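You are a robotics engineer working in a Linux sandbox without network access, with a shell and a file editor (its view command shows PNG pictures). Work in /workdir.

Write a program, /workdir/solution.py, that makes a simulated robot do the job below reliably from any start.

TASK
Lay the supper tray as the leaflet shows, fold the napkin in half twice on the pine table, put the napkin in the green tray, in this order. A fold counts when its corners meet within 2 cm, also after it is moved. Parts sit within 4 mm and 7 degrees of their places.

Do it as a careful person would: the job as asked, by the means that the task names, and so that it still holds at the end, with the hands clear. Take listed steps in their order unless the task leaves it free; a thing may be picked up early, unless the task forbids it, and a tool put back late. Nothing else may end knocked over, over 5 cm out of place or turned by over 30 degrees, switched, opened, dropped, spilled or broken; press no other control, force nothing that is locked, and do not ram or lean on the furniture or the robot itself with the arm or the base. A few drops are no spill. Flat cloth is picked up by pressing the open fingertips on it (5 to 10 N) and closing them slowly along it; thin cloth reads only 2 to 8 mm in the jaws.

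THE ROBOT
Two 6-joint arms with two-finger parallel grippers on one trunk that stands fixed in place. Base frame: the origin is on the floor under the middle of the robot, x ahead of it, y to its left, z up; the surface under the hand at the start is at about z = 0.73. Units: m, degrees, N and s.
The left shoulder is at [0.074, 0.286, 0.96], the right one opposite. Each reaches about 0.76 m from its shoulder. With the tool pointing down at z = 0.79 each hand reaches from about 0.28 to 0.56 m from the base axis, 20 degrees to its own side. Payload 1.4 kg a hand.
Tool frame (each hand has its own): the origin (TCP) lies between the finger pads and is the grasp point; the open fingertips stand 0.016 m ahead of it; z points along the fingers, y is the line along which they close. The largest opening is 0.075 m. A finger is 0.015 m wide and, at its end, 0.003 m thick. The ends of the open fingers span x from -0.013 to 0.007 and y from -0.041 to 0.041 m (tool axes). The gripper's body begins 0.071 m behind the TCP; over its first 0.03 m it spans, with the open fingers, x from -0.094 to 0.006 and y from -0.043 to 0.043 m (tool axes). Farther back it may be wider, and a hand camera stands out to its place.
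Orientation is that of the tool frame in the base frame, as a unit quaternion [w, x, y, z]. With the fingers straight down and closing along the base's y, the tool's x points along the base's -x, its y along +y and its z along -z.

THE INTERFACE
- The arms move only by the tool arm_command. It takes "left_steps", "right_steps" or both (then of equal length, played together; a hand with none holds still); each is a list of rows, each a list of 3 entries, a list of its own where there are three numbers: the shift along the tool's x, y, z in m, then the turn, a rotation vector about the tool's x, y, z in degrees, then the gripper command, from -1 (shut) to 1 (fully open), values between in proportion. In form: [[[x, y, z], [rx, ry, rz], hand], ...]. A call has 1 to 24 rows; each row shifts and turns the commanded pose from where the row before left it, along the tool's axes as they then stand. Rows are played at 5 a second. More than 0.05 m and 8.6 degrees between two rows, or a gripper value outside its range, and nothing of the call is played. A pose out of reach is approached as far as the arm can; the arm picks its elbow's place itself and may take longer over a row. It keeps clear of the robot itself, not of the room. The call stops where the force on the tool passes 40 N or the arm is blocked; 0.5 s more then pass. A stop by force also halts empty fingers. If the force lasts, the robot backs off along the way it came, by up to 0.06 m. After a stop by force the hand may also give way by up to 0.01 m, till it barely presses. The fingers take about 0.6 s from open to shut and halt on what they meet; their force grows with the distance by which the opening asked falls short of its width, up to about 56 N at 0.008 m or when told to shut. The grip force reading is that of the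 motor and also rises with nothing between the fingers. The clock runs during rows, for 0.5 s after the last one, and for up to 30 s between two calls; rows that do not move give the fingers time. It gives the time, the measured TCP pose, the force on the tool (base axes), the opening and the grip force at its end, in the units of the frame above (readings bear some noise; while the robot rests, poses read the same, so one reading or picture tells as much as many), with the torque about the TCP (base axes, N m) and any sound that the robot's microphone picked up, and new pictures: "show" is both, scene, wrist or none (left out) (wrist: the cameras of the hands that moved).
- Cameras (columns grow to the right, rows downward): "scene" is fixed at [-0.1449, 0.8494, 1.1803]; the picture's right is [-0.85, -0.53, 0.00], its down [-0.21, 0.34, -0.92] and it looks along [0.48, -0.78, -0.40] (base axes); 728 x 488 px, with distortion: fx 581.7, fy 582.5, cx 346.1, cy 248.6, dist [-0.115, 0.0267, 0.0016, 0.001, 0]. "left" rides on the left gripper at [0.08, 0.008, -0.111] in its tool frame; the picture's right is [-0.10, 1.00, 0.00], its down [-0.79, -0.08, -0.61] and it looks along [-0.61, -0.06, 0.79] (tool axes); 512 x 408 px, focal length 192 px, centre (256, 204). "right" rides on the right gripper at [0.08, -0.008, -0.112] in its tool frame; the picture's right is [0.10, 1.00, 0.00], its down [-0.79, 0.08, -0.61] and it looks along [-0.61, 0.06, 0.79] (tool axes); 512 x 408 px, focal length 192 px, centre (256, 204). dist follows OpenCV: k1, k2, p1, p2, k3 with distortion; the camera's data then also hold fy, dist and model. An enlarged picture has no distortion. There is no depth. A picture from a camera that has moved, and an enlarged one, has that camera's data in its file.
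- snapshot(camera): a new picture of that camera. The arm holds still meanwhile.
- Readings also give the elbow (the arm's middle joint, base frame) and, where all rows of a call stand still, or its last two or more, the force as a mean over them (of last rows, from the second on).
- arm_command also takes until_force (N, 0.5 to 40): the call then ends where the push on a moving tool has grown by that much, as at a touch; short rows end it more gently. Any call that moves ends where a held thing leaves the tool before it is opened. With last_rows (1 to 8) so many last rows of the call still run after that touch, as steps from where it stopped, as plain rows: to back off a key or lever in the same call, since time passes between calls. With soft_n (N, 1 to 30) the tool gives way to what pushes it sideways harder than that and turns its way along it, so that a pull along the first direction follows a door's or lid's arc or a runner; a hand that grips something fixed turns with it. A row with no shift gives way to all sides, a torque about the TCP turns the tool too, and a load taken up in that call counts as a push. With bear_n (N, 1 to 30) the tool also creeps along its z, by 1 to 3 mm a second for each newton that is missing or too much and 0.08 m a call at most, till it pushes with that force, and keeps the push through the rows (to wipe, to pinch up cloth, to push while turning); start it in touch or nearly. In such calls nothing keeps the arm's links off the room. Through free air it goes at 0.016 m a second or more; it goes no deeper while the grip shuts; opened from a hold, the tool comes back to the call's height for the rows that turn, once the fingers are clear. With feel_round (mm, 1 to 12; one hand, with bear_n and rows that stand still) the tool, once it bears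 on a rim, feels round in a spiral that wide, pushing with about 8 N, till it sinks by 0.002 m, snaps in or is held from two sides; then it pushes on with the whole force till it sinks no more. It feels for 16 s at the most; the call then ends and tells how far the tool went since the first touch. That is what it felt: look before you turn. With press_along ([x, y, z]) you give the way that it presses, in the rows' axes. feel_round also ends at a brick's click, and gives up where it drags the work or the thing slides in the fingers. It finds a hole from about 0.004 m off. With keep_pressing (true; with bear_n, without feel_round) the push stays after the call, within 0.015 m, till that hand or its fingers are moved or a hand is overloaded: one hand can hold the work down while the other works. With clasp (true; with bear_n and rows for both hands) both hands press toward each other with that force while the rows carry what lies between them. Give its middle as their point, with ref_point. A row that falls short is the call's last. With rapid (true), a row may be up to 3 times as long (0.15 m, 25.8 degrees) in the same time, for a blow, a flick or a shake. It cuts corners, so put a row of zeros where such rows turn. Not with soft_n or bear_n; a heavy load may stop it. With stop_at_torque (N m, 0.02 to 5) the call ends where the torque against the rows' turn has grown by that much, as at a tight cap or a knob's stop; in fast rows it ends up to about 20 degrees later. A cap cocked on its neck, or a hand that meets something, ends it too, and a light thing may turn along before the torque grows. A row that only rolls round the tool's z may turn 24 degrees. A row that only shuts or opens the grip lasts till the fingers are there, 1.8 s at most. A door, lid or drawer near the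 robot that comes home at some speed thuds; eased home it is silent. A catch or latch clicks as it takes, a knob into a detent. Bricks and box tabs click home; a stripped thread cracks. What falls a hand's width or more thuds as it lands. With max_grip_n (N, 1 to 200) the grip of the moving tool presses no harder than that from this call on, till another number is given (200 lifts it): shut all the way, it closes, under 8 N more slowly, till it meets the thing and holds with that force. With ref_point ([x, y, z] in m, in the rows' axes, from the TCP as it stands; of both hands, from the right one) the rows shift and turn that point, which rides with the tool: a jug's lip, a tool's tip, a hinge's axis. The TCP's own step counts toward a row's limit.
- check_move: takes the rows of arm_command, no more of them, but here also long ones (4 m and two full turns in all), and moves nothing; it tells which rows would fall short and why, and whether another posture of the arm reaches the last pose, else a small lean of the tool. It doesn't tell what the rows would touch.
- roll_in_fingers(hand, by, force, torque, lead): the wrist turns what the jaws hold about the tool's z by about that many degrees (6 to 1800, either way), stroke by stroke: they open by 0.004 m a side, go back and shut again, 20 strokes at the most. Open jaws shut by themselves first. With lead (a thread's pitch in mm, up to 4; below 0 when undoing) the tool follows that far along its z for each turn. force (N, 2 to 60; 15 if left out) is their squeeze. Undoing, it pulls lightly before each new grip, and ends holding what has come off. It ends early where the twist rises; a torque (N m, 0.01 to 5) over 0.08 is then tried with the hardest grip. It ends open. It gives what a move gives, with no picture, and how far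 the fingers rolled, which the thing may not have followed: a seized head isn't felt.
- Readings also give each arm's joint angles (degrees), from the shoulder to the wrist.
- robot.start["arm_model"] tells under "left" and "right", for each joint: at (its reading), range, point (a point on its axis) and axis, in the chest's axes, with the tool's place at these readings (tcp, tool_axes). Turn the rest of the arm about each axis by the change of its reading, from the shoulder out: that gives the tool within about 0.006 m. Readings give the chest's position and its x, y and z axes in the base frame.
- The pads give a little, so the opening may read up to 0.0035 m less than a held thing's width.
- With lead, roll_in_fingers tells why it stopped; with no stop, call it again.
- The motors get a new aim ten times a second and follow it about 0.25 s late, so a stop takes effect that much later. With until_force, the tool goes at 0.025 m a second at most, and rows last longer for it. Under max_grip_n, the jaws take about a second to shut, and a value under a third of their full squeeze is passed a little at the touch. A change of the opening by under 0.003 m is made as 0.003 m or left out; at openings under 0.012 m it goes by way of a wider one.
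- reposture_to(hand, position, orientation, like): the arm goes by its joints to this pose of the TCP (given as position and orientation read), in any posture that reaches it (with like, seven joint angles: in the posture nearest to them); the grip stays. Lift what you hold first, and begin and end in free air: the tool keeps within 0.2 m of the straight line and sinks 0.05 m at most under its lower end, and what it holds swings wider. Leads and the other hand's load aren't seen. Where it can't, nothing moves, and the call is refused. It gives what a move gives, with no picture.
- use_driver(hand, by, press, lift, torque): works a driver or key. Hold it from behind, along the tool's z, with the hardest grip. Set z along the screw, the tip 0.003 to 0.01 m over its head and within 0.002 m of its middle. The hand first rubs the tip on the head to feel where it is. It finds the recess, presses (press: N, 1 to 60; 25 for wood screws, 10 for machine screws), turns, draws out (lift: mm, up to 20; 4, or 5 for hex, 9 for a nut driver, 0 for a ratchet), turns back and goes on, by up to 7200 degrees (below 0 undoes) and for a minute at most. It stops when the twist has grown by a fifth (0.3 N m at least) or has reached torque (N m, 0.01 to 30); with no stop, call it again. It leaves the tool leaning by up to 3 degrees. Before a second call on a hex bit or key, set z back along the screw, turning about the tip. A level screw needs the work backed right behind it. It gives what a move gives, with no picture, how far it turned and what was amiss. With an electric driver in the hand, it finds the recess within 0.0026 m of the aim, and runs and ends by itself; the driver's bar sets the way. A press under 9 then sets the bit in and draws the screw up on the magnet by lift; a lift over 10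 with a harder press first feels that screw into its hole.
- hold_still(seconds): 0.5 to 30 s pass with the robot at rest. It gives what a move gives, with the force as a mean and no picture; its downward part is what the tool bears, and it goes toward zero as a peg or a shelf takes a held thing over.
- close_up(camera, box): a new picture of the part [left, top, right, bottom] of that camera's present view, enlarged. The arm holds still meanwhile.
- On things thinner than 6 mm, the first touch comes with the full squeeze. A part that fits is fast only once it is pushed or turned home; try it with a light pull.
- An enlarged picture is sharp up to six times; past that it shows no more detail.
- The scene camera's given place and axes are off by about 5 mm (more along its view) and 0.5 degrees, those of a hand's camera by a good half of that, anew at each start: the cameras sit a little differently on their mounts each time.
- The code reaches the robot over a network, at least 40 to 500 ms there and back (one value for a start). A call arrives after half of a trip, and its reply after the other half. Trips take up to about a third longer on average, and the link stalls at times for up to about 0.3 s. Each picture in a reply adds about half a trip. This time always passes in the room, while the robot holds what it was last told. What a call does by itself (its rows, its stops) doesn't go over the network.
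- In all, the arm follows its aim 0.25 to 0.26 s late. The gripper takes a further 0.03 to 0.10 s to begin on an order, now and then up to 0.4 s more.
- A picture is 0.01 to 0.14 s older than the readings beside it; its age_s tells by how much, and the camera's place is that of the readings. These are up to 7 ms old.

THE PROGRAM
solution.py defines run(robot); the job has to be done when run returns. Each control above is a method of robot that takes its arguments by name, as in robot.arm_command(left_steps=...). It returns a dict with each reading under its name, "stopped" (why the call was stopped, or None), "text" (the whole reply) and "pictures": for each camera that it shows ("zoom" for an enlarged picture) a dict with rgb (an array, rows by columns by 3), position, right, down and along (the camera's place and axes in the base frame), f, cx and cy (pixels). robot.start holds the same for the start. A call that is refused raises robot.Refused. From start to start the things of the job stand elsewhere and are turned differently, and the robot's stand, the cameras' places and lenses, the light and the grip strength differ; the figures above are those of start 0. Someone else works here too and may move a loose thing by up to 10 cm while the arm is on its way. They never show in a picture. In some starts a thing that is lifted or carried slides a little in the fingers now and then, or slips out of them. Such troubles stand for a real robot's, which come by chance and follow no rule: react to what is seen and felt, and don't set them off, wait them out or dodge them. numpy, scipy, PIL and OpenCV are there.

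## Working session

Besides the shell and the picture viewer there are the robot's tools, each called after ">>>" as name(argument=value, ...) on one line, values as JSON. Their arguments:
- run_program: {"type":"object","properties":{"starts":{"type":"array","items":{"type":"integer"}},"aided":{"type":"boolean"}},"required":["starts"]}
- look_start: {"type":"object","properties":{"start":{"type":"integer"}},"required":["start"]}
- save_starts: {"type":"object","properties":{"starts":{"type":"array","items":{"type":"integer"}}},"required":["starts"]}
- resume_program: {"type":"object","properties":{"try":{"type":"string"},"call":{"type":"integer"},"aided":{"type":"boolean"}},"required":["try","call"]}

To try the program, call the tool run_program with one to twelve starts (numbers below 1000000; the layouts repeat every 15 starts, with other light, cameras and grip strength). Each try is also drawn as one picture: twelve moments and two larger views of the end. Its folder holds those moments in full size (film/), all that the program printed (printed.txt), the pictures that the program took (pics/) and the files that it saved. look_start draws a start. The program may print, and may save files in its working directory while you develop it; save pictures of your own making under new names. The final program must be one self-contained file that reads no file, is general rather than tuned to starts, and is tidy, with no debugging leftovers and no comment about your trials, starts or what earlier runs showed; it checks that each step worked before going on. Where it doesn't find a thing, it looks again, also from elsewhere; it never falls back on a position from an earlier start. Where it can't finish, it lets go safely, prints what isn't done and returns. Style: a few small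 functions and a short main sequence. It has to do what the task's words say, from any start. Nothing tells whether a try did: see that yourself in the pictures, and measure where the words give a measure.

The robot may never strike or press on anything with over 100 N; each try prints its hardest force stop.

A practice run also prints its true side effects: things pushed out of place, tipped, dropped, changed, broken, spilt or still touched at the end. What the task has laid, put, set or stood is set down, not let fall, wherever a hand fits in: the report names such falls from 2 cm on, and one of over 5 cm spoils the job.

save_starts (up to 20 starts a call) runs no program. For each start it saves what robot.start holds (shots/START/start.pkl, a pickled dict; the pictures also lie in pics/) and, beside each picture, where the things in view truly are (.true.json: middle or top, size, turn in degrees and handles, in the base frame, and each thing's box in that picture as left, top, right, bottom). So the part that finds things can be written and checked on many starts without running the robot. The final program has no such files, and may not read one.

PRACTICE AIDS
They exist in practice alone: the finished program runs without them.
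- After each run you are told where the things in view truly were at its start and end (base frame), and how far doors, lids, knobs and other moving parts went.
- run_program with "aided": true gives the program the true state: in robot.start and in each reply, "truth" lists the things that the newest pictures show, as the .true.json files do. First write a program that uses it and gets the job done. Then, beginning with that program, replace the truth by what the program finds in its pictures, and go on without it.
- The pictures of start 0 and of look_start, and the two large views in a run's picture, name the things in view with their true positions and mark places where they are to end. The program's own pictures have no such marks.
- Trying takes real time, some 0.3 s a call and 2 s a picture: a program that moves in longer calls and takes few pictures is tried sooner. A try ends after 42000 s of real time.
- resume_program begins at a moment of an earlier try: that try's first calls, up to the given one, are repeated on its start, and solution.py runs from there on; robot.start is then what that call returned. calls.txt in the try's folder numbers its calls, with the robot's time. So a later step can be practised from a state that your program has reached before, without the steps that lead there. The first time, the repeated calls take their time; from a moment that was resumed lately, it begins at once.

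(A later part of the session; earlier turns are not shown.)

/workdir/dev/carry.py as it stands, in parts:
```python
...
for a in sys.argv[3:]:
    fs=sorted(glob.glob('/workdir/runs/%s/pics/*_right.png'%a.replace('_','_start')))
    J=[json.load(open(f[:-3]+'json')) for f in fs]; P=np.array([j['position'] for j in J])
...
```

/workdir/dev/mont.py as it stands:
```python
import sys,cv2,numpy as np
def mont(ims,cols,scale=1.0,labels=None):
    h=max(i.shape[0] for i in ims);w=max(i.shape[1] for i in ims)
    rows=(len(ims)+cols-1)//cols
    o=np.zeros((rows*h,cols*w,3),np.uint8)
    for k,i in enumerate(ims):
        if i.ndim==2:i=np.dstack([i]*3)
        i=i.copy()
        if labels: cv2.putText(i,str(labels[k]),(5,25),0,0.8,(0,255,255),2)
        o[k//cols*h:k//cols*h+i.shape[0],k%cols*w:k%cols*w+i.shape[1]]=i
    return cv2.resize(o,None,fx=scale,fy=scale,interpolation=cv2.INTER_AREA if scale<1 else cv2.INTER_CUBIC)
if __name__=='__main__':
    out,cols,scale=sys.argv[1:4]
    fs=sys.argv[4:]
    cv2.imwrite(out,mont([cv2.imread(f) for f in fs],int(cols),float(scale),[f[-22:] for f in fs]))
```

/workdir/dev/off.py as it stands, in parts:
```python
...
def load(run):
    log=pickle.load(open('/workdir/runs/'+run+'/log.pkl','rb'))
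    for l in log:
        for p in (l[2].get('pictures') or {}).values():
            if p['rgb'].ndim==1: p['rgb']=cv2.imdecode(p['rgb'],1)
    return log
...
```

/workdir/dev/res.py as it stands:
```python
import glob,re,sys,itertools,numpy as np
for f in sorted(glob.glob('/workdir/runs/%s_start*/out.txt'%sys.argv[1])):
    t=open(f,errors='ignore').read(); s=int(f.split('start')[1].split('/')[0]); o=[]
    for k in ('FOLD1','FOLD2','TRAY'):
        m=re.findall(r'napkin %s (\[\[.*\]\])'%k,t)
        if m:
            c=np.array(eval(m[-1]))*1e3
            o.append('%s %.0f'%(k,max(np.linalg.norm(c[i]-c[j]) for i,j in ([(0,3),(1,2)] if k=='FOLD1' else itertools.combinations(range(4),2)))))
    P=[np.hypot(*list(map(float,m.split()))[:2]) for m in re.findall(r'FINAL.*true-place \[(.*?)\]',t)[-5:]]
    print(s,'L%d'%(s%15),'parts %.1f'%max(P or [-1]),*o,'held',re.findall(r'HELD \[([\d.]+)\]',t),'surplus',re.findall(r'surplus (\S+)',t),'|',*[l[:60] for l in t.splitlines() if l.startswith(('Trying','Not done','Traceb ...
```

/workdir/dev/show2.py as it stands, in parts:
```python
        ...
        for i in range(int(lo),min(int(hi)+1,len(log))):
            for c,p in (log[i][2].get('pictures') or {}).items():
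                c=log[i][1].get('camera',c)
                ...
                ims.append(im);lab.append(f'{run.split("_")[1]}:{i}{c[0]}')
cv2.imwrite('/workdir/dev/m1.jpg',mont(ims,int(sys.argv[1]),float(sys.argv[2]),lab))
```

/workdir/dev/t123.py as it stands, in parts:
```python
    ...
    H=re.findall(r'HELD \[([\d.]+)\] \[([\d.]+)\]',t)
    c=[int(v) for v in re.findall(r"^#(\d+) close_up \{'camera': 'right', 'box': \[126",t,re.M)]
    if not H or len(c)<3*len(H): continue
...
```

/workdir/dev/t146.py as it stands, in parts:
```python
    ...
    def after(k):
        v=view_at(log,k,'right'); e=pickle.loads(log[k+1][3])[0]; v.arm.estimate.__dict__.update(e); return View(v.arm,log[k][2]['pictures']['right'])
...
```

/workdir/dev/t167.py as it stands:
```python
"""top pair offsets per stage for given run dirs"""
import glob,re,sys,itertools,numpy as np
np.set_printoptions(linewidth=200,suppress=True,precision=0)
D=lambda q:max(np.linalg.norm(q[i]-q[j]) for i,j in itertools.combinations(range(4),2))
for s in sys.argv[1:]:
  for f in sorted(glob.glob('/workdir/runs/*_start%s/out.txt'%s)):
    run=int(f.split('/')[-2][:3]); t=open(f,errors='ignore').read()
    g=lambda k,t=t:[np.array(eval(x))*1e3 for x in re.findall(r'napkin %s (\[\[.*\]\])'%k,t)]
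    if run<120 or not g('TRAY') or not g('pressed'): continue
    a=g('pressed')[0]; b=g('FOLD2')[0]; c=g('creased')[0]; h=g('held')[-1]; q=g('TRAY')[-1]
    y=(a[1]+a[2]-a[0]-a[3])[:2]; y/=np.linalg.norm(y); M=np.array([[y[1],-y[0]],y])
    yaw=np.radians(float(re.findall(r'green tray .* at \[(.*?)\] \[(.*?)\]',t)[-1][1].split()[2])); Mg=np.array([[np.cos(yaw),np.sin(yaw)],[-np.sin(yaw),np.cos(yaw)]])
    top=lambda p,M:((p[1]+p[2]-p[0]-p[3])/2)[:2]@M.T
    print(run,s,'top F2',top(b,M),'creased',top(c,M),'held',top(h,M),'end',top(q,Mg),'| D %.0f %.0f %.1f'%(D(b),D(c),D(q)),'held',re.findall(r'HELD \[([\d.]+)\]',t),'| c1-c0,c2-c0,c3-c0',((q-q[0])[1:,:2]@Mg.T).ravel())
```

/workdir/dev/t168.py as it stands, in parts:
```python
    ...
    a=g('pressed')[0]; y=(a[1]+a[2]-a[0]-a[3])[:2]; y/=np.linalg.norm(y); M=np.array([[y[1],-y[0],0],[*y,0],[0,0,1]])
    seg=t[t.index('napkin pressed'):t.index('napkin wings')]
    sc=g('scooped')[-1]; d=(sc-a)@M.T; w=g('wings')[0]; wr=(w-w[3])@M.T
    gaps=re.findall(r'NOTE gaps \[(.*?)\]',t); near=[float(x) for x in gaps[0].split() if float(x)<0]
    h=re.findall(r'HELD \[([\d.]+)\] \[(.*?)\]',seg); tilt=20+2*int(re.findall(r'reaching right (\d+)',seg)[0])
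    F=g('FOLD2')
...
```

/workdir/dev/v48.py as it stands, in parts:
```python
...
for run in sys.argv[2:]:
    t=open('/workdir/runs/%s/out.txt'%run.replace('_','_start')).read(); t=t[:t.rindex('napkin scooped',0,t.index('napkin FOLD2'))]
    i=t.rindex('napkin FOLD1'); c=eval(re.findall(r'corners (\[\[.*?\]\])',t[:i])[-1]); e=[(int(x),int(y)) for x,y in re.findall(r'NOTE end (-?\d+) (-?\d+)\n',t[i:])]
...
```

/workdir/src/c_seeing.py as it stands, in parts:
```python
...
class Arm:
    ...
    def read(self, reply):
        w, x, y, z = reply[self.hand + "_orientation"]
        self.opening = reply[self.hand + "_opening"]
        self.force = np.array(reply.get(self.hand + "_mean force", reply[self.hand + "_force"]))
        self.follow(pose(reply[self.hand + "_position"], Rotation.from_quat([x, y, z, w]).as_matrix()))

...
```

>>> run_program(starts=[699,700,707,709,714,715,724,730], aided=true)

```text
start 699: the program ran to its end; ended at 394 s after 313 calls; force stops 0; side effects: none; picture: runs/133_start699/film.png
truly, at the start (base frame, m): rice bowl middle [0.616, -0.17, 0.757], turned 131.0 degrees; relish dish middle [0.693, -0.307, 0.743], turned 80.0 degrees; tea cup middle [0.561, -0.358, 0.759], turned -165.0 degrees; long chopstick middle [0.319, 0.01, 0.747], turned 93.0 degrees; long chopstick middle [0.357, 0.012, 0.747], turned 93.0 degrees; napkin middle [0.54, 0.046, 0.732], its own corners [[0.688, -0.137, 0.731], [0.719, 0.184, 0.731], [0.404, 0.191, 0.768], [0.368, -0.093, 0.734]], 100% lying open; pine table top [0.648, -0.01, 0.73], turned 90.0 degrees; basket top [0.452, 0.296, 0.735], turned -90.0 degrees; chopstick stand middle [0.338, 0.011, 0.736], turned -87.0 degrees; supper tray middle [0.383, -0.285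, 0.742], turned -90.0 degrees; green tray middle [0.452, 0.296, 0.745], turned -90.0 degrees
truly, at the end (base frame, m): rice bowl middle [0.406, -0.208, 0.762], turned 134.0 degrees; relish dish middle [0.413, -0.303, 0.748], turned 171.0 degrees; tea cup middle [0.413, -0.38, 0.764], turned -164.0 degrees; long chopstick middle [0.323, -0.285, 0.753], turned 91.0 degrees; long chopstick middle [0.332, -0.285, 0.753], turned 90.0 degrees; napkin middle [0.447, 0.297, 0.739], its own corners [[0.525, 0.216, 0.737], [0.524, 0.22, 0.738], [0.524, 0.226, 0.739], [0.521, 0.221, 0.736]], 27% lying open; pine table top [0.648, -0.01, 0.73], turned 90.0 degrees; basket top [0.452, 0.296, 0.735], turned -90.0 degrees; chopstick stand middle [0.338, 0.011, 0.736], turned -87.0 degrees; supper tray middle [0.383, -0.285, 0.742], turned -90.0 degrees; green tray middle [0.452, 0.296, 0.745], turned -90.0 degrees

start 700: the program ran to its end; ended at 441 s after 348 calls; force stops 0; side effects: none; picture: runs/133_start700/film.png
truly, at the start (base frame, m): rice bowl middle [0.601, -0.277, 0.757], turned 127.0 degrees; relish dish middle [0.548, -0.458, 0.743], turned 118.0 degrees; tea cup middle [0.65, -0.457, 0.759], turned 7.0 degrees; long chopstick middle [0.338, -0.083, 0.747], turned 94.0 degrees; long chopstick middle [0.376, -0.081, 0.747], turned 94.0 degrees; napkin middle [0.521, -0.045, 0.735], its own corners [[0.669, -0.226, 0.731], [0.697, 0.096, 0.731], [0.384, 0.123, 0.751], [0.356, -0.188, 0.741]], 100% lying open; pine table top [0.648, -0.11, 0.73], turned 90.0 degrees; basket top [0.413, 0.197, 0.735], turned -92.0 degrees; chopstick stand middle [0.357, -0.082, 0.736], turned -86.0 degrees; supper tray middle [0.383, -0.385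, 0.742], turned -90.0 degrees; green tray middle [0.413, 0.197, 0.745], turned -92.0 degrees
truly, at the end (base frame, m): rice bowl middle [0.405, -0.307, 0.762], turned 129.0 degrees; relish dish middle [0.414, -0.404, 0.748], turned 104.0 degrees; tea cup middle [0.412, -0.478, 0.764], turned 7.0 degrees; long chopstick middle [0.321, -0.385, 0.753], turned 89.0 degrees; long chopstick middle [0.332, -0.385, 0.753], turned 90.0 degrees; napkin middle [0.403, 0.2, 0.739], its own corners [[0.474, 0.117, 0.736], [0.482, 0.119, 0.737], [0.471, 0.128, 0.739], [0.473, 0.126, 0.736]], 26% lying open; pine table top [0.648, -0.11, 0.73], turned 90.0 degrees; basket top [0.409, 0.197, 0.735], turned -93.0 degrees; chopstick stand middle [0.357, -0.082, 0.736], turned -86.0 degrees; green tray middle [0.409, 0.197, 0.745], turned -93.0 degrees; supper tray middle [0.383, -0.385, 0.742], turned -90.0 degrees

start 707: the program ran to its end; ended at 407 s after 311 calls; force stops 0; side effects: none; picture: runs/133_start707/film.png
truly, at the start (base frame, m): rice bowl middle [0.527, -0.211, 0.757], turned 98.0 degrees; relish dish middle [0.48, -0.416, 0.743], turned 88.0 degrees; tea cup middle [0.563, -0.382, 0.759], turned 96.0 degrees; long chopstick middle [0.27, -0.046, 0.747], turned 100.0 degrees; long chopstick middle [0.308, -0.04, 0.747], turned 100.0 degrees; napkin middle [0.457, 0.002, 0.736], its own corners [[0.628, -0.159, 0.731], [0.611, 0.164, 0.732], [0.297, 0.149, 0.75], [0.314, -0.163, 0.755]], 98% lying open; pine table top [0.598, -0.06, 0.73], turned 90.0 degrees; basket top [0.368, 0.228, 0.735], turned -87.0 degrees; supper tray middle [0.333, -0.335, 0.742], turned -90.0 degrees; chopstick stand middle [0.289, -0.043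, 0.736], turned -80.0 degrees; green tray middle [0.368, 0.228, 0.745], turned -87.0 degrees
truly, at the end (base frame, m): rice bowl middle [0.356, -0.257, 0.762], turned 99.0 degrees; relish dish middle [0.364, -0.351, 0.748], turned 89.0 degrees; tea cup middle [0.364, -0.43, 0.764], turned 96.0 degrees; long chopstick middle [0.273, -0.336, 0.752], turned 90.0 degrees; long chopstick middle [0.282, -0.335, 0.753], turned 90.0 degrees; napkin middle [0.362, 0.25, 0.738], its own corners [[0.446, 0.175, 0.737], [0.444, 0.177, 0.738], [0.443, 0.185, 0.739], [0.439, 0.179, 0.736]], 27% lying open; pine table top [0.598, -0.06, 0.73], turned 90.0 degrees; basket top [0.366, 0.251, 0.735], turned -87.0 degrees; supper tray middle [0.333, -0.335, 0.742], turned -90.0 degrees; green tray middle [0.366, 0.251, 0.745], turned -87.0 degrees; chopstick stand middle [0.289, -0.043, 0.736], turned -80.0 degrees

start 709: the program ran to its end; ended at 600 s after 365 calls; force stops 0; side effects: none; picture: runs/133_start709/film.png
truly, at the start (base frame, m): rice bowl middle [0.593, -0.245, 0.757], turned -170.0 degrees; relish dish middle [0.555, -0.375, 0.743], turned 107.0 degrees; tea cup middle [0.656, -0.368, 0.759], turned 129.0 degrees; long chopstick middle [0.318, -0.061, 0.747], turned 112.0 degrees; long chopstick middle [0.354, -0.047, 0.747], turned 112.0 degrees; napkin middle [0.572, -0.002, 0.731], its own corners [[0.726, -0.18, 0.731], [0.748, 0.142, 0.731], [0.426, 0.169, 0.735], [0.405, -0.153, 0.731]], 100% lying open; pine table top [0.648, -0.06, 0.73], turned 90.0 degrees; basket top [0.424, 0.273, 0.735], turned -80.0 degrees; supper tray middle [0.383, -0.335, 0.742], turned -90.0 degrees; chopstick stand middle [0.336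, -0.054, 0.736], turned -68.0 degrees; green tray middle [0.424, 0.273, 0.745], turned -80.0 degrees
truly, at the end (base frame, m): rice bowl middle [0.405, -0.258, 0.762], turned -168.0 degrees; relish dish middle [0.412, -0.354, 0.748], turned 109.0 degrees; tea cup middle [0.411, -0.429, 0.764], turned 115.0 degrees; long chopstick middle [0.325, -0.335, 0.753], turned 89.0 degrees; long chopstick middle [0.332, -0.335, 0.753], turned 90.0 degrees; napkin middle [0.42, 0.275, 0.739], its own corners [[0.51, 0.216, 0.737], [0.512, 0.219, 0.738], [0.507, 0.222, 0.739], [0.508, 0.218, 0.736]], 26% lying open; pine table top [0.648, -0.06, 0.73], turned 90.0 degrees; basket top [0.426, 0.274, 0.735], turned -79.0 degrees; chopstick stand middle [0.336, -0.054, 0.736], turned -68.0 degrees; green tray middle [0.426, 0.274, 0.745], turned -79.0 degrees; supper tray middle [0.383, -0.335, 0.742], turned -90.0 degrees

start 714: the program ran to its end; ended at 408 s after 328 calls; force stops 0; side effects: none; picture: runs/133_start714/film.png
truly, at the start (base frame, m): rice bowl middle [0.616, -0.17, 0.757], turned 131.0 degrees; relish dish middle [0.693, -0.307, 0.743], turned 80.0 degrees; tea cup middle [0.561, -0.358, 0.759], turned -165.0 degrees; long chopstick middle [0.319, 0.01, 0.747], turned 93.0 degrees; long chopstick middle [0.357, 0.012, 0.747], turned 93.0 degrees; napkin middle [0.54, 0.046, 0.732], its own corners [[0.688, -0.137, 0.731], [0.719, 0.184, 0.731], [0.404, 0.191, 0.768], [0.368, -0.093, 0.734]], 100% lying open; pine table top [0.648, -0.01, 0.73], turned 90.0 degrees; basket top [0.452, 0.296, 0.735], turned -90.0 degrees; chopstick stand middle [0.338, 0.011, 0.736], turned -87.0 degrees; supper tray middle [0.383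, -0.285, 0.742], turned -90.0 degrees; green tray middle [0.452, 0.296, 0.745], turned -90.0 degrees
truly, at the end (base frame, m): rice bowl middle [0.406, -0.209, 0.762], turned 136.0 degrees; relish dish middle [0.412, -0.301, 0.748], turned 171.0 degrees; tea cup middle [0.411, -0.378, 0.764], turned -159.0 degrees; long chopstick middle [0.322, -0.286, 0.753], turned 90.0 degrees; long chopstick middle [0.332, -0.285, 0.753], turned 90.0 degrees; napkin middle [0.452, 0.295, 0.739], its own corners [[0.532, 0.216, 0.736], [0.538, 0.223, 0.737], [0.537, 0.233, 0.739], [0.53, 0.226, 0.736]], 28% lying open; pine table top [0.648, -0.01, 0.73], turned 90.0 degrees; basket top [0.452, 0.296, 0.735], turned -90.0 degrees; chopstick stand middle [0.338, 0.011, 0.736], turned -87.0 degrees; supper tray middle [0.383, -0.285, 0.742], turned -90.0 degrees; green tray middle [0.452, 0.296, 0.745], turned -90.0 degrees

start 715: the program ran to its end; ended at 394 s after 326 calls; force stops 0; side effects: none; picture: runs/133_start715/film.png
truly, at the start (base frame, m): rice bowl middle [0.601, -0.277, 0.757], turned 127.0 degrees; relish dish middle [0.547, -0.458, 0.743], turned 118.0 degrees; tea cup middle [0.65, -0.457, 0.759], turned 7.0 degrees; long chopstick middle [0.338, -0.084, 0.747], turned 94.0 degrees; long chopstick middle [0.376, -0.081, 0.747], turned 94.0 degrees; napkin middle [0.521, -0.045, 0.735], its own corners [[0.669, -0.227, 0.731], [0.698, 0.095, 0.731], [0.385, 0.123, 0.751], [0.356, -0.188, 0.741]], 100% lying open; pine table top [0.648, -0.11, 0.73], turned 90.0 degrees; basket top [0.413, 0.197, 0.735], turned -92.0 degrees; chopstick stand middle [0.357, -0.082, 0.736], turned -86.0 degrees; supper tray middle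 [0.383, -0.385, 0.742], turned -90.0 degrees; green tray middle [0.413, 0.197, 0.745], turned -92.0 degrees
truly, at the end (base frame, m): rice bowl middle [0.405, -0.306, 0.762], turned 130.0 degrees; relish dish middle [0.412, -0.401, 0.748], turned 103.0 degrees; tea cup middle [0.411, -0.48, 0.764], turned -8.0 degrees; long chopstick middle [0.322, -0.386, 0.753], turned 90.0 degrees; long chopstick middle [0.332, -0.385, 0.753], turned 90.0 degrees; napkin middle [0.406, 0.216, 0.74], its own corners [[0.484, 0.139, 0.737], [0.489, 0.146, 0.737], [0.49, 0.15, 0.739], [0.483, 0.145, 0.736]], 26% lying open; pine table top [0.648, -0.11, 0.73], turned 90.0 degrees; basket top [0.413, 0.197, 0.735], turned -92.0 degrees; chopstick stand middle [0.357, -0.082, 0.736], turned -86.0 degrees; green tray middle [0.413, 0.197, 0.745], turned -92.0 degrees; supper tray middle [0.383, -0.385, 0.742], turned -90.0 degrees

start 724: the program ran to its end; ended at 548 s after 379 calls; force stops 0; side effects: none; picture: runs/133_start724/film.png
truly, at the start (base frame, m): rice bowl middle [0.593, -0.245, 0.757], turned -170.0 degrees; relish dish middle [0.555, -0.375, 0.743], turned 107.0 degrees; tea cup middle [0.656, -0.368, 0.759], turned 129.0 degrees; long chopstick middle [0.318, -0.061, 0.747], turned 112.0 degrees; long chopstick middle [0.354, -0.047, 0.747], turned 112.0 degrees; napkin middle [0.572, -0.002, 0.731], its own corners [[0.726, -0.18, 0.731], [0.748, 0.142, 0.731], [0.426, 0.169, 0.735], [0.405, -0.153, 0.731]], 100% lying open; pine table top [0.648, -0.06, 0.73], turned 90.0 degrees; basket top [0.424, 0.273, 0.735], turned -80.0 degrees; chopstick stand middle [0.336, -0.054, 0.736], turned -68.0 degrees; supper tray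 middle [0.383, -0.335, 0.742], turned -90.0 degrees; green tray middle [0.424, 0.273, 0.745], turned -80.0 degrees
truly, at the end (base frame, m): rice bowl middle [0.404, -0.257, 0.762], turned -167.0 degrees; relish dish middle [0.412, -0.352, 0.748], turned 91.0 degrees; tea cup middle [0.413, -0.429, 0.764], turned 114.0 degrees; long chopstick middle [0.32, -0.334, 0.753], turned 90.0 degrees; long chopstick middle [0.33, -0.335, 0.753], turned 90.0 degrees; napkin middle [0.416, 0.292, 0.739], its own corners [[0.507, 0.228, 0.736], [0.512, 0.234, 0.736], [0.514, 0.253, 0.737], [0.494, 0.231, 0.736]], 27% lying open; pine table top [0.648, -0.06, 0.73], turned 90.0 degrees; basket top [0.425, 0.273, 0.735], turned -80.0 degrees; chopstick stand middle [0.336, -0.054, 0.736], turned -68.0 degrees; green tray middle [0.425, 0.273, 0.745], turned -80.0 degrees; supper tray middle [0.383, -0.335, 0.742], turned -90.0 degrees

start 730: the program ran to its end; ended at 860 s after 481 calls; force stops 0; side effects: none; picture: runs/133_start730/film.png
truly, at the start (base frame, m): rice bowl middle [0.601, -0.277, 0.757], turned 127.0 degrees; relish dish middle [0.547, -0.458, 0.743], turned 118.0 degrees; tea cup middle [0.65, -0.457, 0.759], turned 7.0 degrees; long chopstick middle [0.338, -0.084, 0.747], turned 94.0 degrees; long chopstick middle [0.376, -0.081, 0.747], turned 94.0 degrees; napkin middle [0.521, -0.045, 0.735], its own corners [[0.669, -0.227, 0.731], [0.698, 0.095, 0.731], [0.385, 0.123, 0.751], [0.356, -0.188, 0.741]], 100% lying open; pine table top [0.648, -0.11, 0.73], turned 90.0 degrees; basket top [0.413, 0.197, 0.735], turned -92.0 degrees; chopstick stand middle [0.357, -0.082, 0.736], turned -86.0 degrees; supper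 tray middle [0.383, -0.385, 0.742], turned -90.0 degrees; green tray middle [0.413, 0.197, 0.745], turned -92.0 degrees
truly, at the end (base frame, m): rice bowl middle [0.406, -0.307, 0.762], turned 132.0 degrees; relish dish middle [0.412, -0.402, 0.748], turned 104.0 degrees; tea cup middle [0.411, -0.48, 0.764], turned -8.0 degrees; long chopstick middle [0.321, -0.386, 0.753], turned 90.0 degrees; long chopstick middle [0.331, -0.385, 0.753], turned 90.0 degrees; napkin middle [0.411, 0.201, 0.738], its own corners [[0.486, 0.121, 0.737], [0.432, 0.154, 0.737], [0.49, 0.134, 0.736], [0.48, 0.129, 0.736]], 27% lying open; pine table top [0.648, -0.11, 0.73], turned 90.0 degrees; basket top [0.41, 0.197, 0.735], turned -93.0 degrees; chopstick stand middle [0.357, -0.082, 0.736], turned -86.0 degrees; supper tray middle [0.383, -0.385, 0.742], turned -90.0 degrees; green tray middle [0.41, 0.197, 0.745], turned -93.0 degrees
```

```bash
cd /workdir/dev; python3 res.py 133; python3 t168.py 133; python3 t167.py 699 700 707 709 714 715 724 730
```

```text
699 L9 parts 1.1 FOLD1 9 FOLD2 10 TRAY 10 held ['2.4'] surplus ['0.0'] |
700 L10 parts 1.4 FOLD1 10 FOLD2 18 TRAY 14 held ['2.1'] surplus ['0.6'] | Trying the first fold again: the napkin is rucked
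707 L2 parts 2.2 FOLD1 8 FOLD2 10 TRAY 11 held ['3.7'] surplus ['0.0'] |
709 L4 parts 3.0 FOLD1 6 FOLD2 12 TRAY 7 held ['4.2', '3.7'] surplus ['0.0'] |
714 L9 parts 2.2 FOLD1 11 FOLD2 14 TRAY 18 held ['7.0', '3.8'] surplus ['0.0'] | Trying the tea cup again: the tea cup is no longer there
715 L10 parts 2.2 FOLD1 9 FOLD2 11 TRAY 13 held ['2.4'] surplus ['0.0'] |
724 L4 parts 3.0 FOLD1 11 FOLD2 27 TRAY 30 held ['2.0', '2.7'] surplus ['0.0'] | Trying the relish dish again: the relish dish is no longer t
730 L10 parts 2.2 FOLD1 6 FOLD2 64 TRAY 63 held ['2.8'] surplus ['0.0'] | Trying the first fold again: its middle line was missed Trying the first fold again: its middle line was missed Trying the first fold again: its middle line was missed Trying the first fold again: the napkin is rucked Trying the first fold again: its middle line was missed Trying the first fold again: its middle line was missed Trying the first fold again: its middle line was missed Trying the first fold again: its middle line was missed Trying the first fold again: its middle line was missed Trying again: the fingers do not get hold of the napkin's mi
133_707 L2  x572 yaw  6 tilt20 tz 12/19/44 dc1[-16.   6.  -1.] dc2[-16.   4.   0.] hold 3.7          near0 n1 wing c2[3. 4. 3.] F2 10
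133_730 L10 x584 yaw 13 tilt20 tz 16/42/49 dc1[-13. -28.  39.] dc2[-19.   0.   0.] hold 2.8          near0 n1 wing c2[-3.  7. 30.] F2 64
133_715 L10 x591 yaw 12 tilt20 tz 14/34/51 dc1[ -6. -17.  32.] dc2[-14.   2.   0.] hold 2.4          near0 n1 wing c2[4. 0. 5.] F2 11
133_709 L4  x604 yaw 10 tilt20 tz 14/20/44 dc1[-15.   5.  -1.] dc2[-16.   6.   0.] hold 4.2 3.7      near0 n1 wing c2[-3. -5.  7.] F2 12
133_724 L4  x608 yaw 11 tilt20 tz 14/29/49 dc1[-24.   3.  27.] dc2[-7.  9.  0.] hold 2.0 2.7      near0 n1 wing c2[23. 13.  5.] F2 27
133_714 L9  x614 yaw 10 tilt22 tz 14/30/41 dc1[-14.   2.  -1.] dc2[-17.   0.  -1.] hold 7.0 3.8      near0 n1 wing c2[ 3. -1. 12.] F2 14
133_699 L9  x620 yaw 10 tilt22 tz 14/21/38 dc1[-16.  11.  -1.] dc2[-15.   7.  -1.] hold 2.4          near0 n1 wing c2[ 4. -3.  3.] F2 10
133_700 L10 x598 yaw 11 tilt22 tz 14/33/51 dc1[-34.  11.   0.] dc2[-31.   5.  -1.] hold 2.1          near2 n2 wing c2[-18.   3.   4.] F2 18
133 699 top F2 [ 2. -2.] creased [2. 2.] held [2. 5.] end [1. 4.] | D 10 9 10.2 held ['2.4'] | c1-c0,c2-c0,c3-c0 [-1.  4. -1. 10. -4.  5.]
133 700 top F2 [ 1. -4.] creased [ 4. -3.] held [ 4. -3.] end [3. 2.] | D 18 16 14.4 held ['2.1'] | c1-c0,c2-c0,c3-c0 [ 8.  2. -4. 11. -1.  9.]
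133 707 top F2 [2. 1.] creased [1. 4.] held [1. 3.] end [1. 4.] | D 10 13 10.6 held ['3.7'] | c1-c0,c2-c0,c3-c0 [-2.  2. -2. 10. -7.  4.]
133 709 top F2 [-1. -6.] creased [2. 0.] held [2. 1.] end [1. 3.] | D 12 7 7.0 held ['4.2', '3.7'] | c1-c0,c2-c0,c3-c0 [ 3.  3. -2.  6. -2.  2.]
133 714 top F2 [ 7. -0.] creased [7. 3.] held [7. 4.] end [7. 7.] | D 14 15 18.0 held ['7.0', '3.8'] | c1-c0,c2-c0,c3-c0 [ 6.  7.  5. 17. -2. 10.]
133 715 top F2 [6. 2.] creased [5. 4.] held [6. 6.] end [6. 6.] | D 11 12 12.7 held ['2.4'] | c1-c0,c2-c0,c3-c0 [ 5.  7.  6. 11. -1.  6.]
133 724 top F2 [15.  7.] creased [14. 11.] held [14. 11.] end [15. 12.] | D 27 28 29.7 held ['2.0', '2.7'] | c1-c0,c2-c0,c3-c0 [  6.   5.  11.  23. -12.   5.]
133 730 top F2 [-20.  10.] creased [-20.  14.] held [-20.  17.] end [-23.  18.] | D 64 62 63.3 held ['2.8'] | c1-c0,c2-c0,c3-c0 [-55.  31.   3.  13.  -6.   8.]
```

```bash
cd /workdir/dev; grep -n "side \|HELD\|Trying\|NOTE spread\|napkin pinched\|napkin smoothed" ../runs/133_start730/out.txt | cut -c1-150 | head -64; python3 - <<'E'
import glob,re,collections
C=collections.defaultdict(list)
for f in sorted(glob.glob('/workdir/runs/*_start*/')):
    run=int(f.split('/')[-2][:3]); s=int(f.split('start')[1].strip('/'))
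    if run not in (98,100,103,104,105,106,107,115,122,124,125,126,127,128,132,133): continue
    t=''.join(open(g,errors='ignore').read() for g in glob.glob(f+'out.txt')+glob.glob(f+'printed.txt'))
    C[s%15].append(t.count('first fold again'))
for k in sorted(C): print('L%d'%k,C[k])
E
```

```text
233:   NOTE spread [ 31. -40.   7.] gain 172 slack 6 [0, 2] 
251:   NOTE spread [-7. -7.  1.] gain 7 slack -1 [0, 2] 
442:   NOTE spread [-7. -6.  1.] gain 7 slack 3 [0, 2] 
449:   side left -165 151
451:   side right -162 163
468:   HELD [1.7, 1.8] [12.2, 11.5]
469:  napkin pinched [[0.699, -0.255, 0.731], [0.716, 0.068, 0.731], [0.431, 0.087, 0.731], [0.419, -0.235, 0.731]] 0.752 0.92
472:   side left -72 152
474:   side right -142 140
475:Trying the first fold again: its middle line was missed
482:  napkin smoothed [[0.707, -0.251, 0.731], [0.717, 0.069, 0.731], [0.416, 0.085, 0.731], [0.41, -0.236, 0.731]] 0.746 0.96
492:   NOTE spread [-5. -6.  2.] gain 7 slack 15 [0, 2] 
512:   NOTE spread [-2. -1.  1.] gain 2 slack 3 [1, 3] 
519:   side left -162 157
521:   side right -155 156
534:   HELD [1.8, 2.0] [12.3, 9.1]
535:  napkin pinched [[0.655, -0.271, 0.731], [0.703, 0.048, 0.731], [0.419, 0.069, 0.731], [0.435, -0.247, 0.731]] 0.755 0.83
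538:   side left -83 138
540:   side right -126 108
541:Trying the first fold again: its middle line was missed
548:  napkin smoothed [[0.673, -0.263, 0.731], [0.705, 0.051, 0.731], [0.404, 0.066, 0.731], [0.435, -0.247, 0.731]] 0.749 0.87
558:   NOTE spread [2. 7. 2.] gain 10 slack 45 [0, 2] 
578:   NOTE spread [-2. -3.  1.] gain 2 slack 7 [1, 3] 
585:   side left -161 160
587:   side right -157 156
602:   HELD [1.8, 1.8] [11.0, 11.8]
603:  napkin pinched [[0.702, -0.247, 0.731], [0.7, 0.076, 0.731], [0.416, 0.074, 0.731], [0.428, -0.246, 0.731]] 0.754 0.9
606:   side left -82 135
608:   side right -128 154
609:Trying the first fold again: its middle line was missed
616:  napkin smoothed [[0.701, -0.247, 0.731], [0.706, 0.073, 0.731], [0.402, 0.068, 0.731], [0.424, -0.247, 0.731]] 0.746 0.94
626:   NOTE spread [-1. -2. -1.] gain 0 slack 22 [1, 3] 
646:   NOTE spread [-7. -2. -2.] gain 6 slack 11 [0, 2] 
653:   side left -164 157
655:   side right -155 149
657:Trying the first fold again: the napkin is rucked
664:  napkin smoothed [[0.716, -0.25, 0.731], [0.714, 0.072, 0.731], [0.396, 0.07, 0.731], [0.424, -0.247, 0.731]] 0.747 1.0
674:   NOTE spread [-5. -0. -1.] gain 3 slack 15 [0, 2] 
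694:   NOTE spread [-4.  1.  2.] gain 2 slack 3 [1, 3] 
701:   side left -160 159
703:   side right -159 160
716:   HELD [1.8, 1.7] [13.9, 8.9]
717:  napkin pinched [[0.676, -0.269, 0.731], [0.708, 0.052, 0.731], [0.422, 0.073, 0.731], [0.428, -0.247, 0.731]] 0.749 0.88
720:   side left -98 138
722:   side right -138 123
723:Trying the first fold again: its middle line was missed
730:  napkin smoothed [[0.683, -0.266, 0.731], [0.711, 0.051, 0.731], [0.41, 0.068, 0.731], [0.428, -0.247, 0.731]] 0.746 0.9
740:   NOTE spread [-0.  9.  3.] gain 11 slack 31 [0, 2] 
760:   NOTE spread [-2. -3.  0.] gain 2 slack 4 [0, 2] 
767:   side left -162 158
769:   side right -156 156
782:   HELD [1.7, 1.9] [12.3, 10.7]
783:  napkin pinched [[0.699, -0.249, 0.731], [0.699, 0.075, 0.731], [0.413, 0.071, 0.731], [0.431, -0.247, 0.731]] 0.754 0.9
786:   side left -83 139
788:   side right -130 146
789:Trying the first fold again: its middle line was missed
796:  napkin smoothed [[0.699, -0.249, 0.731], [0.703, 0.073, 0.731], [0.401, 0.065, 0.731], [0.431, -0.247, 0.731]] 0.746 0.92
806:   NOTE spread [-2.  0. -1.] gain 5 slack 27 [0, 2] 
826:   NOTE spread [-3.  2.  2.] gain 1 slack 2 [0, 2] 
833:   side left -169 135
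835:   side right -155 156
850:   HELD [0.0, 1.8] [13.7, 12.0]
851:  napkin pinched [[0.691, -0.267, 0.731], [0.726, 0.054, 0.731], [0.405, 0.064, 0.731], [0.429, -0.247, 0.731]] 0.755 0.94
854:   side left -67 174
L0 [0, 0, 0, 0, 0, 0, 0]
L1 [0, 0, 0, 0, 0, 0, 0]
L2 [0, 0, 0, 1, 0, 0, 2, 0, 1, 0, 0, 0, 0, 0, 0, 0, 0, 0, 0, 1, 1, 0]
L3 [0, 0, 0, 0, 0, 0, 0, 0]
L4 [0, 1, 0, 0, 1, 0, 0, 0, 1, 1, 0, 0, 0, 0, 0, 0, 1, 4, 1, 0, 0, 0, 0]
L5 [0, 0, 0, 0, 0, 0, 0, 0, 0, 0, 2]
L6 [1, 1, 1, 0, 0, 0, 0, 0, 0]
L7 [0, 0, 0, 0, 0, 0, 0, 0, 0, 0, 0, 0, 0, 0, 0]
L8 [0, 0, 0, 0, 0, 0, 0, 0]
L9 [0, 0, 0, 0, 0, 0, 0, 0, 0]
L10 [1, 0, 0, 0, 0, 0, 0, 0, 0, 0, 0, 1, 0, 9]
L11 [0, 0, 0, 0, 0, 0]
L12 [0, 0, 0, 0, 0, 0, 1]
L13 [0, 0, 0, 0, 0, 0, 0, 0, 0, 0]
L14 [0, 0, 0, 0, 0, 0]
```

```bash
cd /workdir/dev; cat show2.py | head -30; cat > scoop.py <<'E'
"""scoop.py cols scale RUN_START... - close-ups of the first scoop (set down, gathered, shut), and the scene zooms"""
import sys,pickle,re,cv2,numpy as np
from mont import mont
ims=[];lab=[]
for a in sys.argv[3:]:
    d='/workdir/runs/%s/'%a.replace('_','_start'); t=open(d+'out.txt').read(); log=pickle.load(open(d+'log.pkl','rb'))
    i=t.index('napkin pressed'); seg=t[i:t.index('napkin scooped',i)]
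    calls=[int(x) for x in re.findall(r"#(\d+) close_up \{'camera': 'right'",seg)][:3]+[int(x) for x in re.findall(r"#(\d+) close_up \{'camera': 'scene'",t[i:])][:1]
    for c in calls:
        im=cv2.imdecode(log[c][2]['pictures']['zoom']['rgb'],1)[...,::-1]; ims.append(cv2.resize(im,(512,408))); lab.append('%s #%d %s'%(a,c,re.findall(r'HELD \[([\d.]+)\]',seg)[0]))
cv2.imwrite('/workdir/dev/m1.jpg',mont(ims,int(sys.argv[1]),float(sys.argv[2]),lab))
E
python3 scoop.py 4 0.62 133_699 133_707 133_700 133_724 133_730
```

```text
import sys,pickle,cv2
from mont import mont
# show2.py cols scale run:i,j,a-b[cam] ...
ims=[];lab=[]
for a in sys.argv[3:]:
    run,idx=a.split(':'); log=pickle.load(open('/workdir/runs/'+run.replace('_','_start')+'/log.pkl','rb'))
    for t in idx.split(','):
        cam=t[-1] if t[-1].isalpha() else ''; t=t.rstrip('lrs'); lo,hi=(t.split('-')*2)[:2]
        for i in range(int(lo),min(int(hi)+1,len(log))):
            for c,p in (log[i][2].get('pictures') or {}).items():
                c=log[i][1].get('camera',c)
                if cam and c[0]!=cam: continue
                im=p['rgb']; im=(cv2.imdecode(im,1) if im.ndim==1 else im)[...,::-1]
                f=min(512/im.shape[1],408/im.shape[0])
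                if f<1: im=cv2.resize(im,None,fx=f,fy=f,interpolation=cv2.INTER_AREA)
                ims.append(im);lab.append(f'{run.split("_")[1]}:{i}{c[0]}')
cv2.imwrite('/workdir/dev/m1.jpg',mont(ims,int(sys.argv[1]),float(sys.argv[2]),lab))
```

View /workdir/dev/m1.jpg

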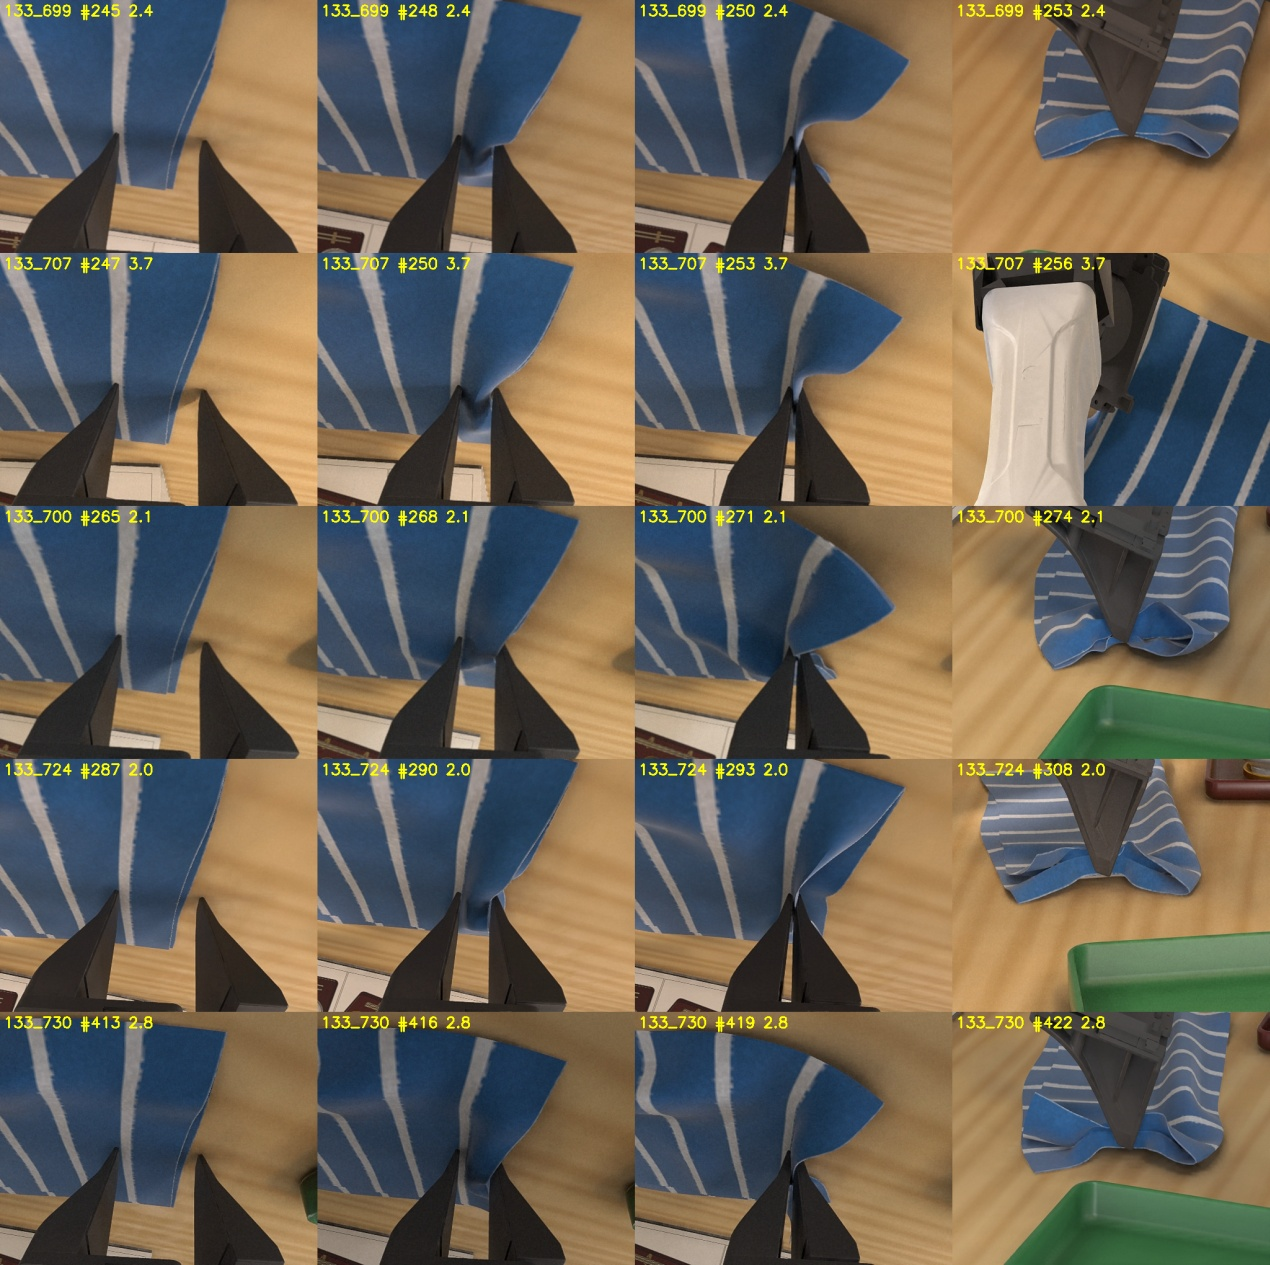

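```bash
cd /workdir/dev; cat > t169.py <<'E'
"""x offset of the top pair against what was measured at each scoop"""
import glob,re,sys,itertools,numpy as np
np.set_printoptions(linewidth=220,suppress=True,precision=0)
R=[]
for f in sorted(glob.glob('/workdir/runs/*_start*/out.txt')):
    run=int(f.split('/')[-2][:3]); s=int(f.split('start')[1].split('/')[0])
    if run not in (98,100,105,106,115,116,117,118,119,120,121,122,125,126,127,133): continue
    t=open(f,errors='ignore').read()
    g=lambda k,t=t:[np.array(eval(x))*1e3 for x in re.findall(r'napkin %s (\[\[.*\]\])'%k,t)]
    if not g('FOLD2') or not g('pressed'): continue
    a=g('pressed')[0]; y=(a[1]+a[2]-a[0]-a[3])[:2]; y/=np.linalg.norm(y); M=np.array([[y[1],-y[0]],y])
    i=t.index('napkin pressed'); seg=t[i:t.index('napkin FOLD2')]; j=seg.rindex('napkin scooped')
    ends=re.findall(r'NOTE end (-?\d+) (-?\d+)\n',seg[:j]); after=re.findall(r'NOTE end (-?\d+) (-?\d+)\n',seg[j:])
    b=g('FOLD2')[0]; rel=(b-b[0])[:,:2]@M.T; top=(rel[1]+rel[2]-rel[3])/2; jam=seg.count('unjam')
    if len(ends)>1 or jam: print('%d_%d L%-2d'%(run,s,s%15),'ends',*['(%s %s)'%e for e in ends],'right',*['(%s %s)'%e for e in after],'jam',jam,'held',*re.findall(r'HELD \[([\d.]+)\]',seg),'top',top,'c1',rel[1],'c2',rel[2],'c3',rel[3])
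    else: R.append([*top,int(ends[0][0]),int(after[0][0]),float(re.findall(r'HELD \[([\d.]+)\]',seg)[0]),a[1:3,0].mean(),((a[2]-a[1])[:2]@M.T)[0],((a[3]-a[0])[:2]@M.T)[0]])
R=np.array(R); R=R[np.abs(R[:,0])<14]; print(len(R),R.mean(0).round(1).tolist(),R.std(0).round(1).tolist()); print(np.corrcoef(R.T)[:2].round(2).tolist())
E
python3 t169.py
```

```text
98_347 L2  ends (-15 -1) (-12 4) right (-3 14) jam 1 held 7.9 2.9 top [-9. -5.] c1 [-10. -10.] c2 [-20.   2.] c3 [-12.   2.]
100_397 L7  ends (-4 1) (-6 5) right (0 27) jam 0 held 1.9 2.2 top [  2. -13.] c1 [ -6. -24.] c2 [-2. -3.] c3 [-11.  -0.]
105_422 L2  ends (-17 11) (-6 -9) right (-2 17) jam 0 held 1.9 2.4 top [-15. -48.] c1 [  1. -34.] c2 [-38. -47.] c3 [-6. 16.]
105_433 L13 ends (-1 -1) (-3 5) right (1 17) jam 1 held 10.5 3.0 top [-22.   9.] c1 [-53.  23.] c2 [7. 0.] c3 [-1.  6.]
105_436 L1  ends (-4 -1) right (1 6) jam 1 held 9.2 top [1. 1.] c1 [2. 4.] c2 [-3.  7.] c3 [-2.  9.]
105_440 L5  ends (-4 0) right (0 9) jam 1 held 6.4 top [-3. -4.] c1 [-3. -5.] c2 [-8.  5.] c3 [-6.  8.]
105_442 L7  ends (-4 -1) (1 7) right (3 29) jam 1 held 10.4 2.6 top [ 5. -8.] c1 [  1. -14.] c2 [3. 1.] c3 [-5.  3.]
106_409 L4  ends (5 3) (2 12) right (5 28) jam 0 held 1.9 2.2 top [ 0. -4.] c1 [ 1. -9.] c2 [-4.  8.] c3 [-4.  7.]
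106_422 L2  ends (-8 -1) right (11 24) jam 1 held 7.9 2.4 top [  4. -26.] c1 [ -4. -29.] c2 [ -9. -31.] c3 [-21.  -7.]
106_433 L13 ends (0 -2) right (5 12) jam 1 held 9.5 2.0 top [-2. -3.] c1 [ 0. -4.] c2 [-6.  3.] c3 [-2.  4.]
115_400 L10 ends (-4 20) (-8 -7) right (19 26) jam 0 held 1.5 2.2 top [-8.  0.] c1 [4. 4.] c2 [-29.   8.] c3 [-9. 11.]
115_427 L7  ends (-5 2) (-3 7) right (4 32) jam 1 held 10.1 2.4 2.8 top [-1. -9.] c1 [ -8. -19.] c2 [-7.  1.] c3 [-12.  -0.]
115_529 L4  ends (5 5) (1 7) (-1 3) right (4 26) jam 0 held 0.0 4.0 2.6 top [ 4. -4.] c1 [-0. -9.] c2 [1. 9.] c3 [-7.  8.]
115_544 L4  ends (5 5) right (6 14) jam 1 held 8.7 2.1 top [ 2. -5.] c1 [-0. -6.] c2 [-1.  2.] c3 [-5.  6.]
115_604 L4  ends (4 5) right (5 10) jam 1 held 8.3 2.6 top [ -3. -11.] c1 [ -5. -15.] c2 [-7.  1.] c3 [-6.  8.]
115_619 L4  ends (0 6) (3 0) (-1 10) (5 -6) (4 8) right (2 34) jam 2 held 1.8 2.4 8.8 5.6 2.0 2.6 3.4 top [-22. -14.] c1 [-42. -20.] c2 [-17.  -8.] c3 [-14.  -1.]
115_634 L4  ends (3 5) (-5 -1) right (3 16) jam 1 held 1.6 8.8 2.2 top [-15. -26.] c1 [-12. -26.] c2 [-25. -19.] c3 [-6.  6.]
116_427 L7  ends (-6 2) (-6 -4) right (1 11) jam 0 held 1.8 2.1 top [-13.   3.] c1 [-12.   3.] c2 [-19.  13.] c3 [-6. 10.]
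118_604 L4  ends (4 5) (-3 -1) right (4 16) jam 0 held 1.7 2.6 top [-8.  2.] c1 [-11.  -1.] c2 [-12.   7.] c3 [-8.  1.]
119_427 L7  ends (-8 2) (-5 -5) right (2 14) jam 0 held 1.8 2.8 top [ 1. 11.] c1 [-1.  9.] c2 [-5. 18.] c3 [-8.  4.]
121_604 L4  ends (4 5) (-2 1) right (1 7) jam 0 held 1.7 2.3 top [ -4. -10.] c1 [ -5. -10.] c2 [-6.  3.] c3 [-2. 11.]
122_653 L8  ends (-2 1) right (1 2) jam 1 held 8.6 2.2 top [ 3. -1.] c1 [3. 1.] c2 [3. 6.] c3 [-0.  9.]
122_654 L9  ends (-3 3) right (3 10) jam 1 held 7.7 3.3 top [-8. -4.] c1 [-9. -3.] c2 [-15.   7.] c3 [-8. 13.]
122_655 L10 ends (-11 14) (-3 3) right (-2 18) jam 0 held 2.0 2.0 top [-16. -10.] c1 [0. 0.] c2 [-31.  -0.] c3 [ 2. 19.]
122_664 L4  ends (3 5) (0 5) right (-6 7) jam 0 held 1.8 2.4 top [ 2. -4.] c1 [-5. -7.] c2 [1. 7.] c3 [-7.  8.]
125_677 L2  ends (-7 7) (-4 -6) right (1 9) jam 0 held 1.9 1.9 top [-13.   6.] c1 [-4. 12.] c2 [-22.  18.] c3 [-1. 17.]
133_709 L4  ends (2 6) right (4 14) jam 1 held 4.2 3.7 top [-1. -6.] c1 [ 2. -8.] c2 [-3. -1.] c3 [-0.  3.]
133_714 L9  ends (-6 1) right (3 7) jam 1 held 7.0 3.8 top [ 7. -0.] c1 [9. 0.] c2 [4. 9.] c3 [-1. 10.]
133_724 L4  ends (-3 2) (1 7) right (4 18) jam 0 held 2.0 2.7 top [15.  7.] c1 [5. 2.] c2 [12. 19.] c3 [-12.   6.]
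58 [0.2, -4.2, -3.7, 0.4, 2.6, 584.1, -2.4, -2.8] [4.6, 4.0, 3.4, 2.8, 0.3, 29.1, 2.4, 2.6]
[[1.0, 0.37, -0.04, 0.21, 0.28, 0.17, 0.5, -0.01], [0.37, 1.0, 0.09, -0.08, 0.12, 0.03, 0.26, -0.09]]
```

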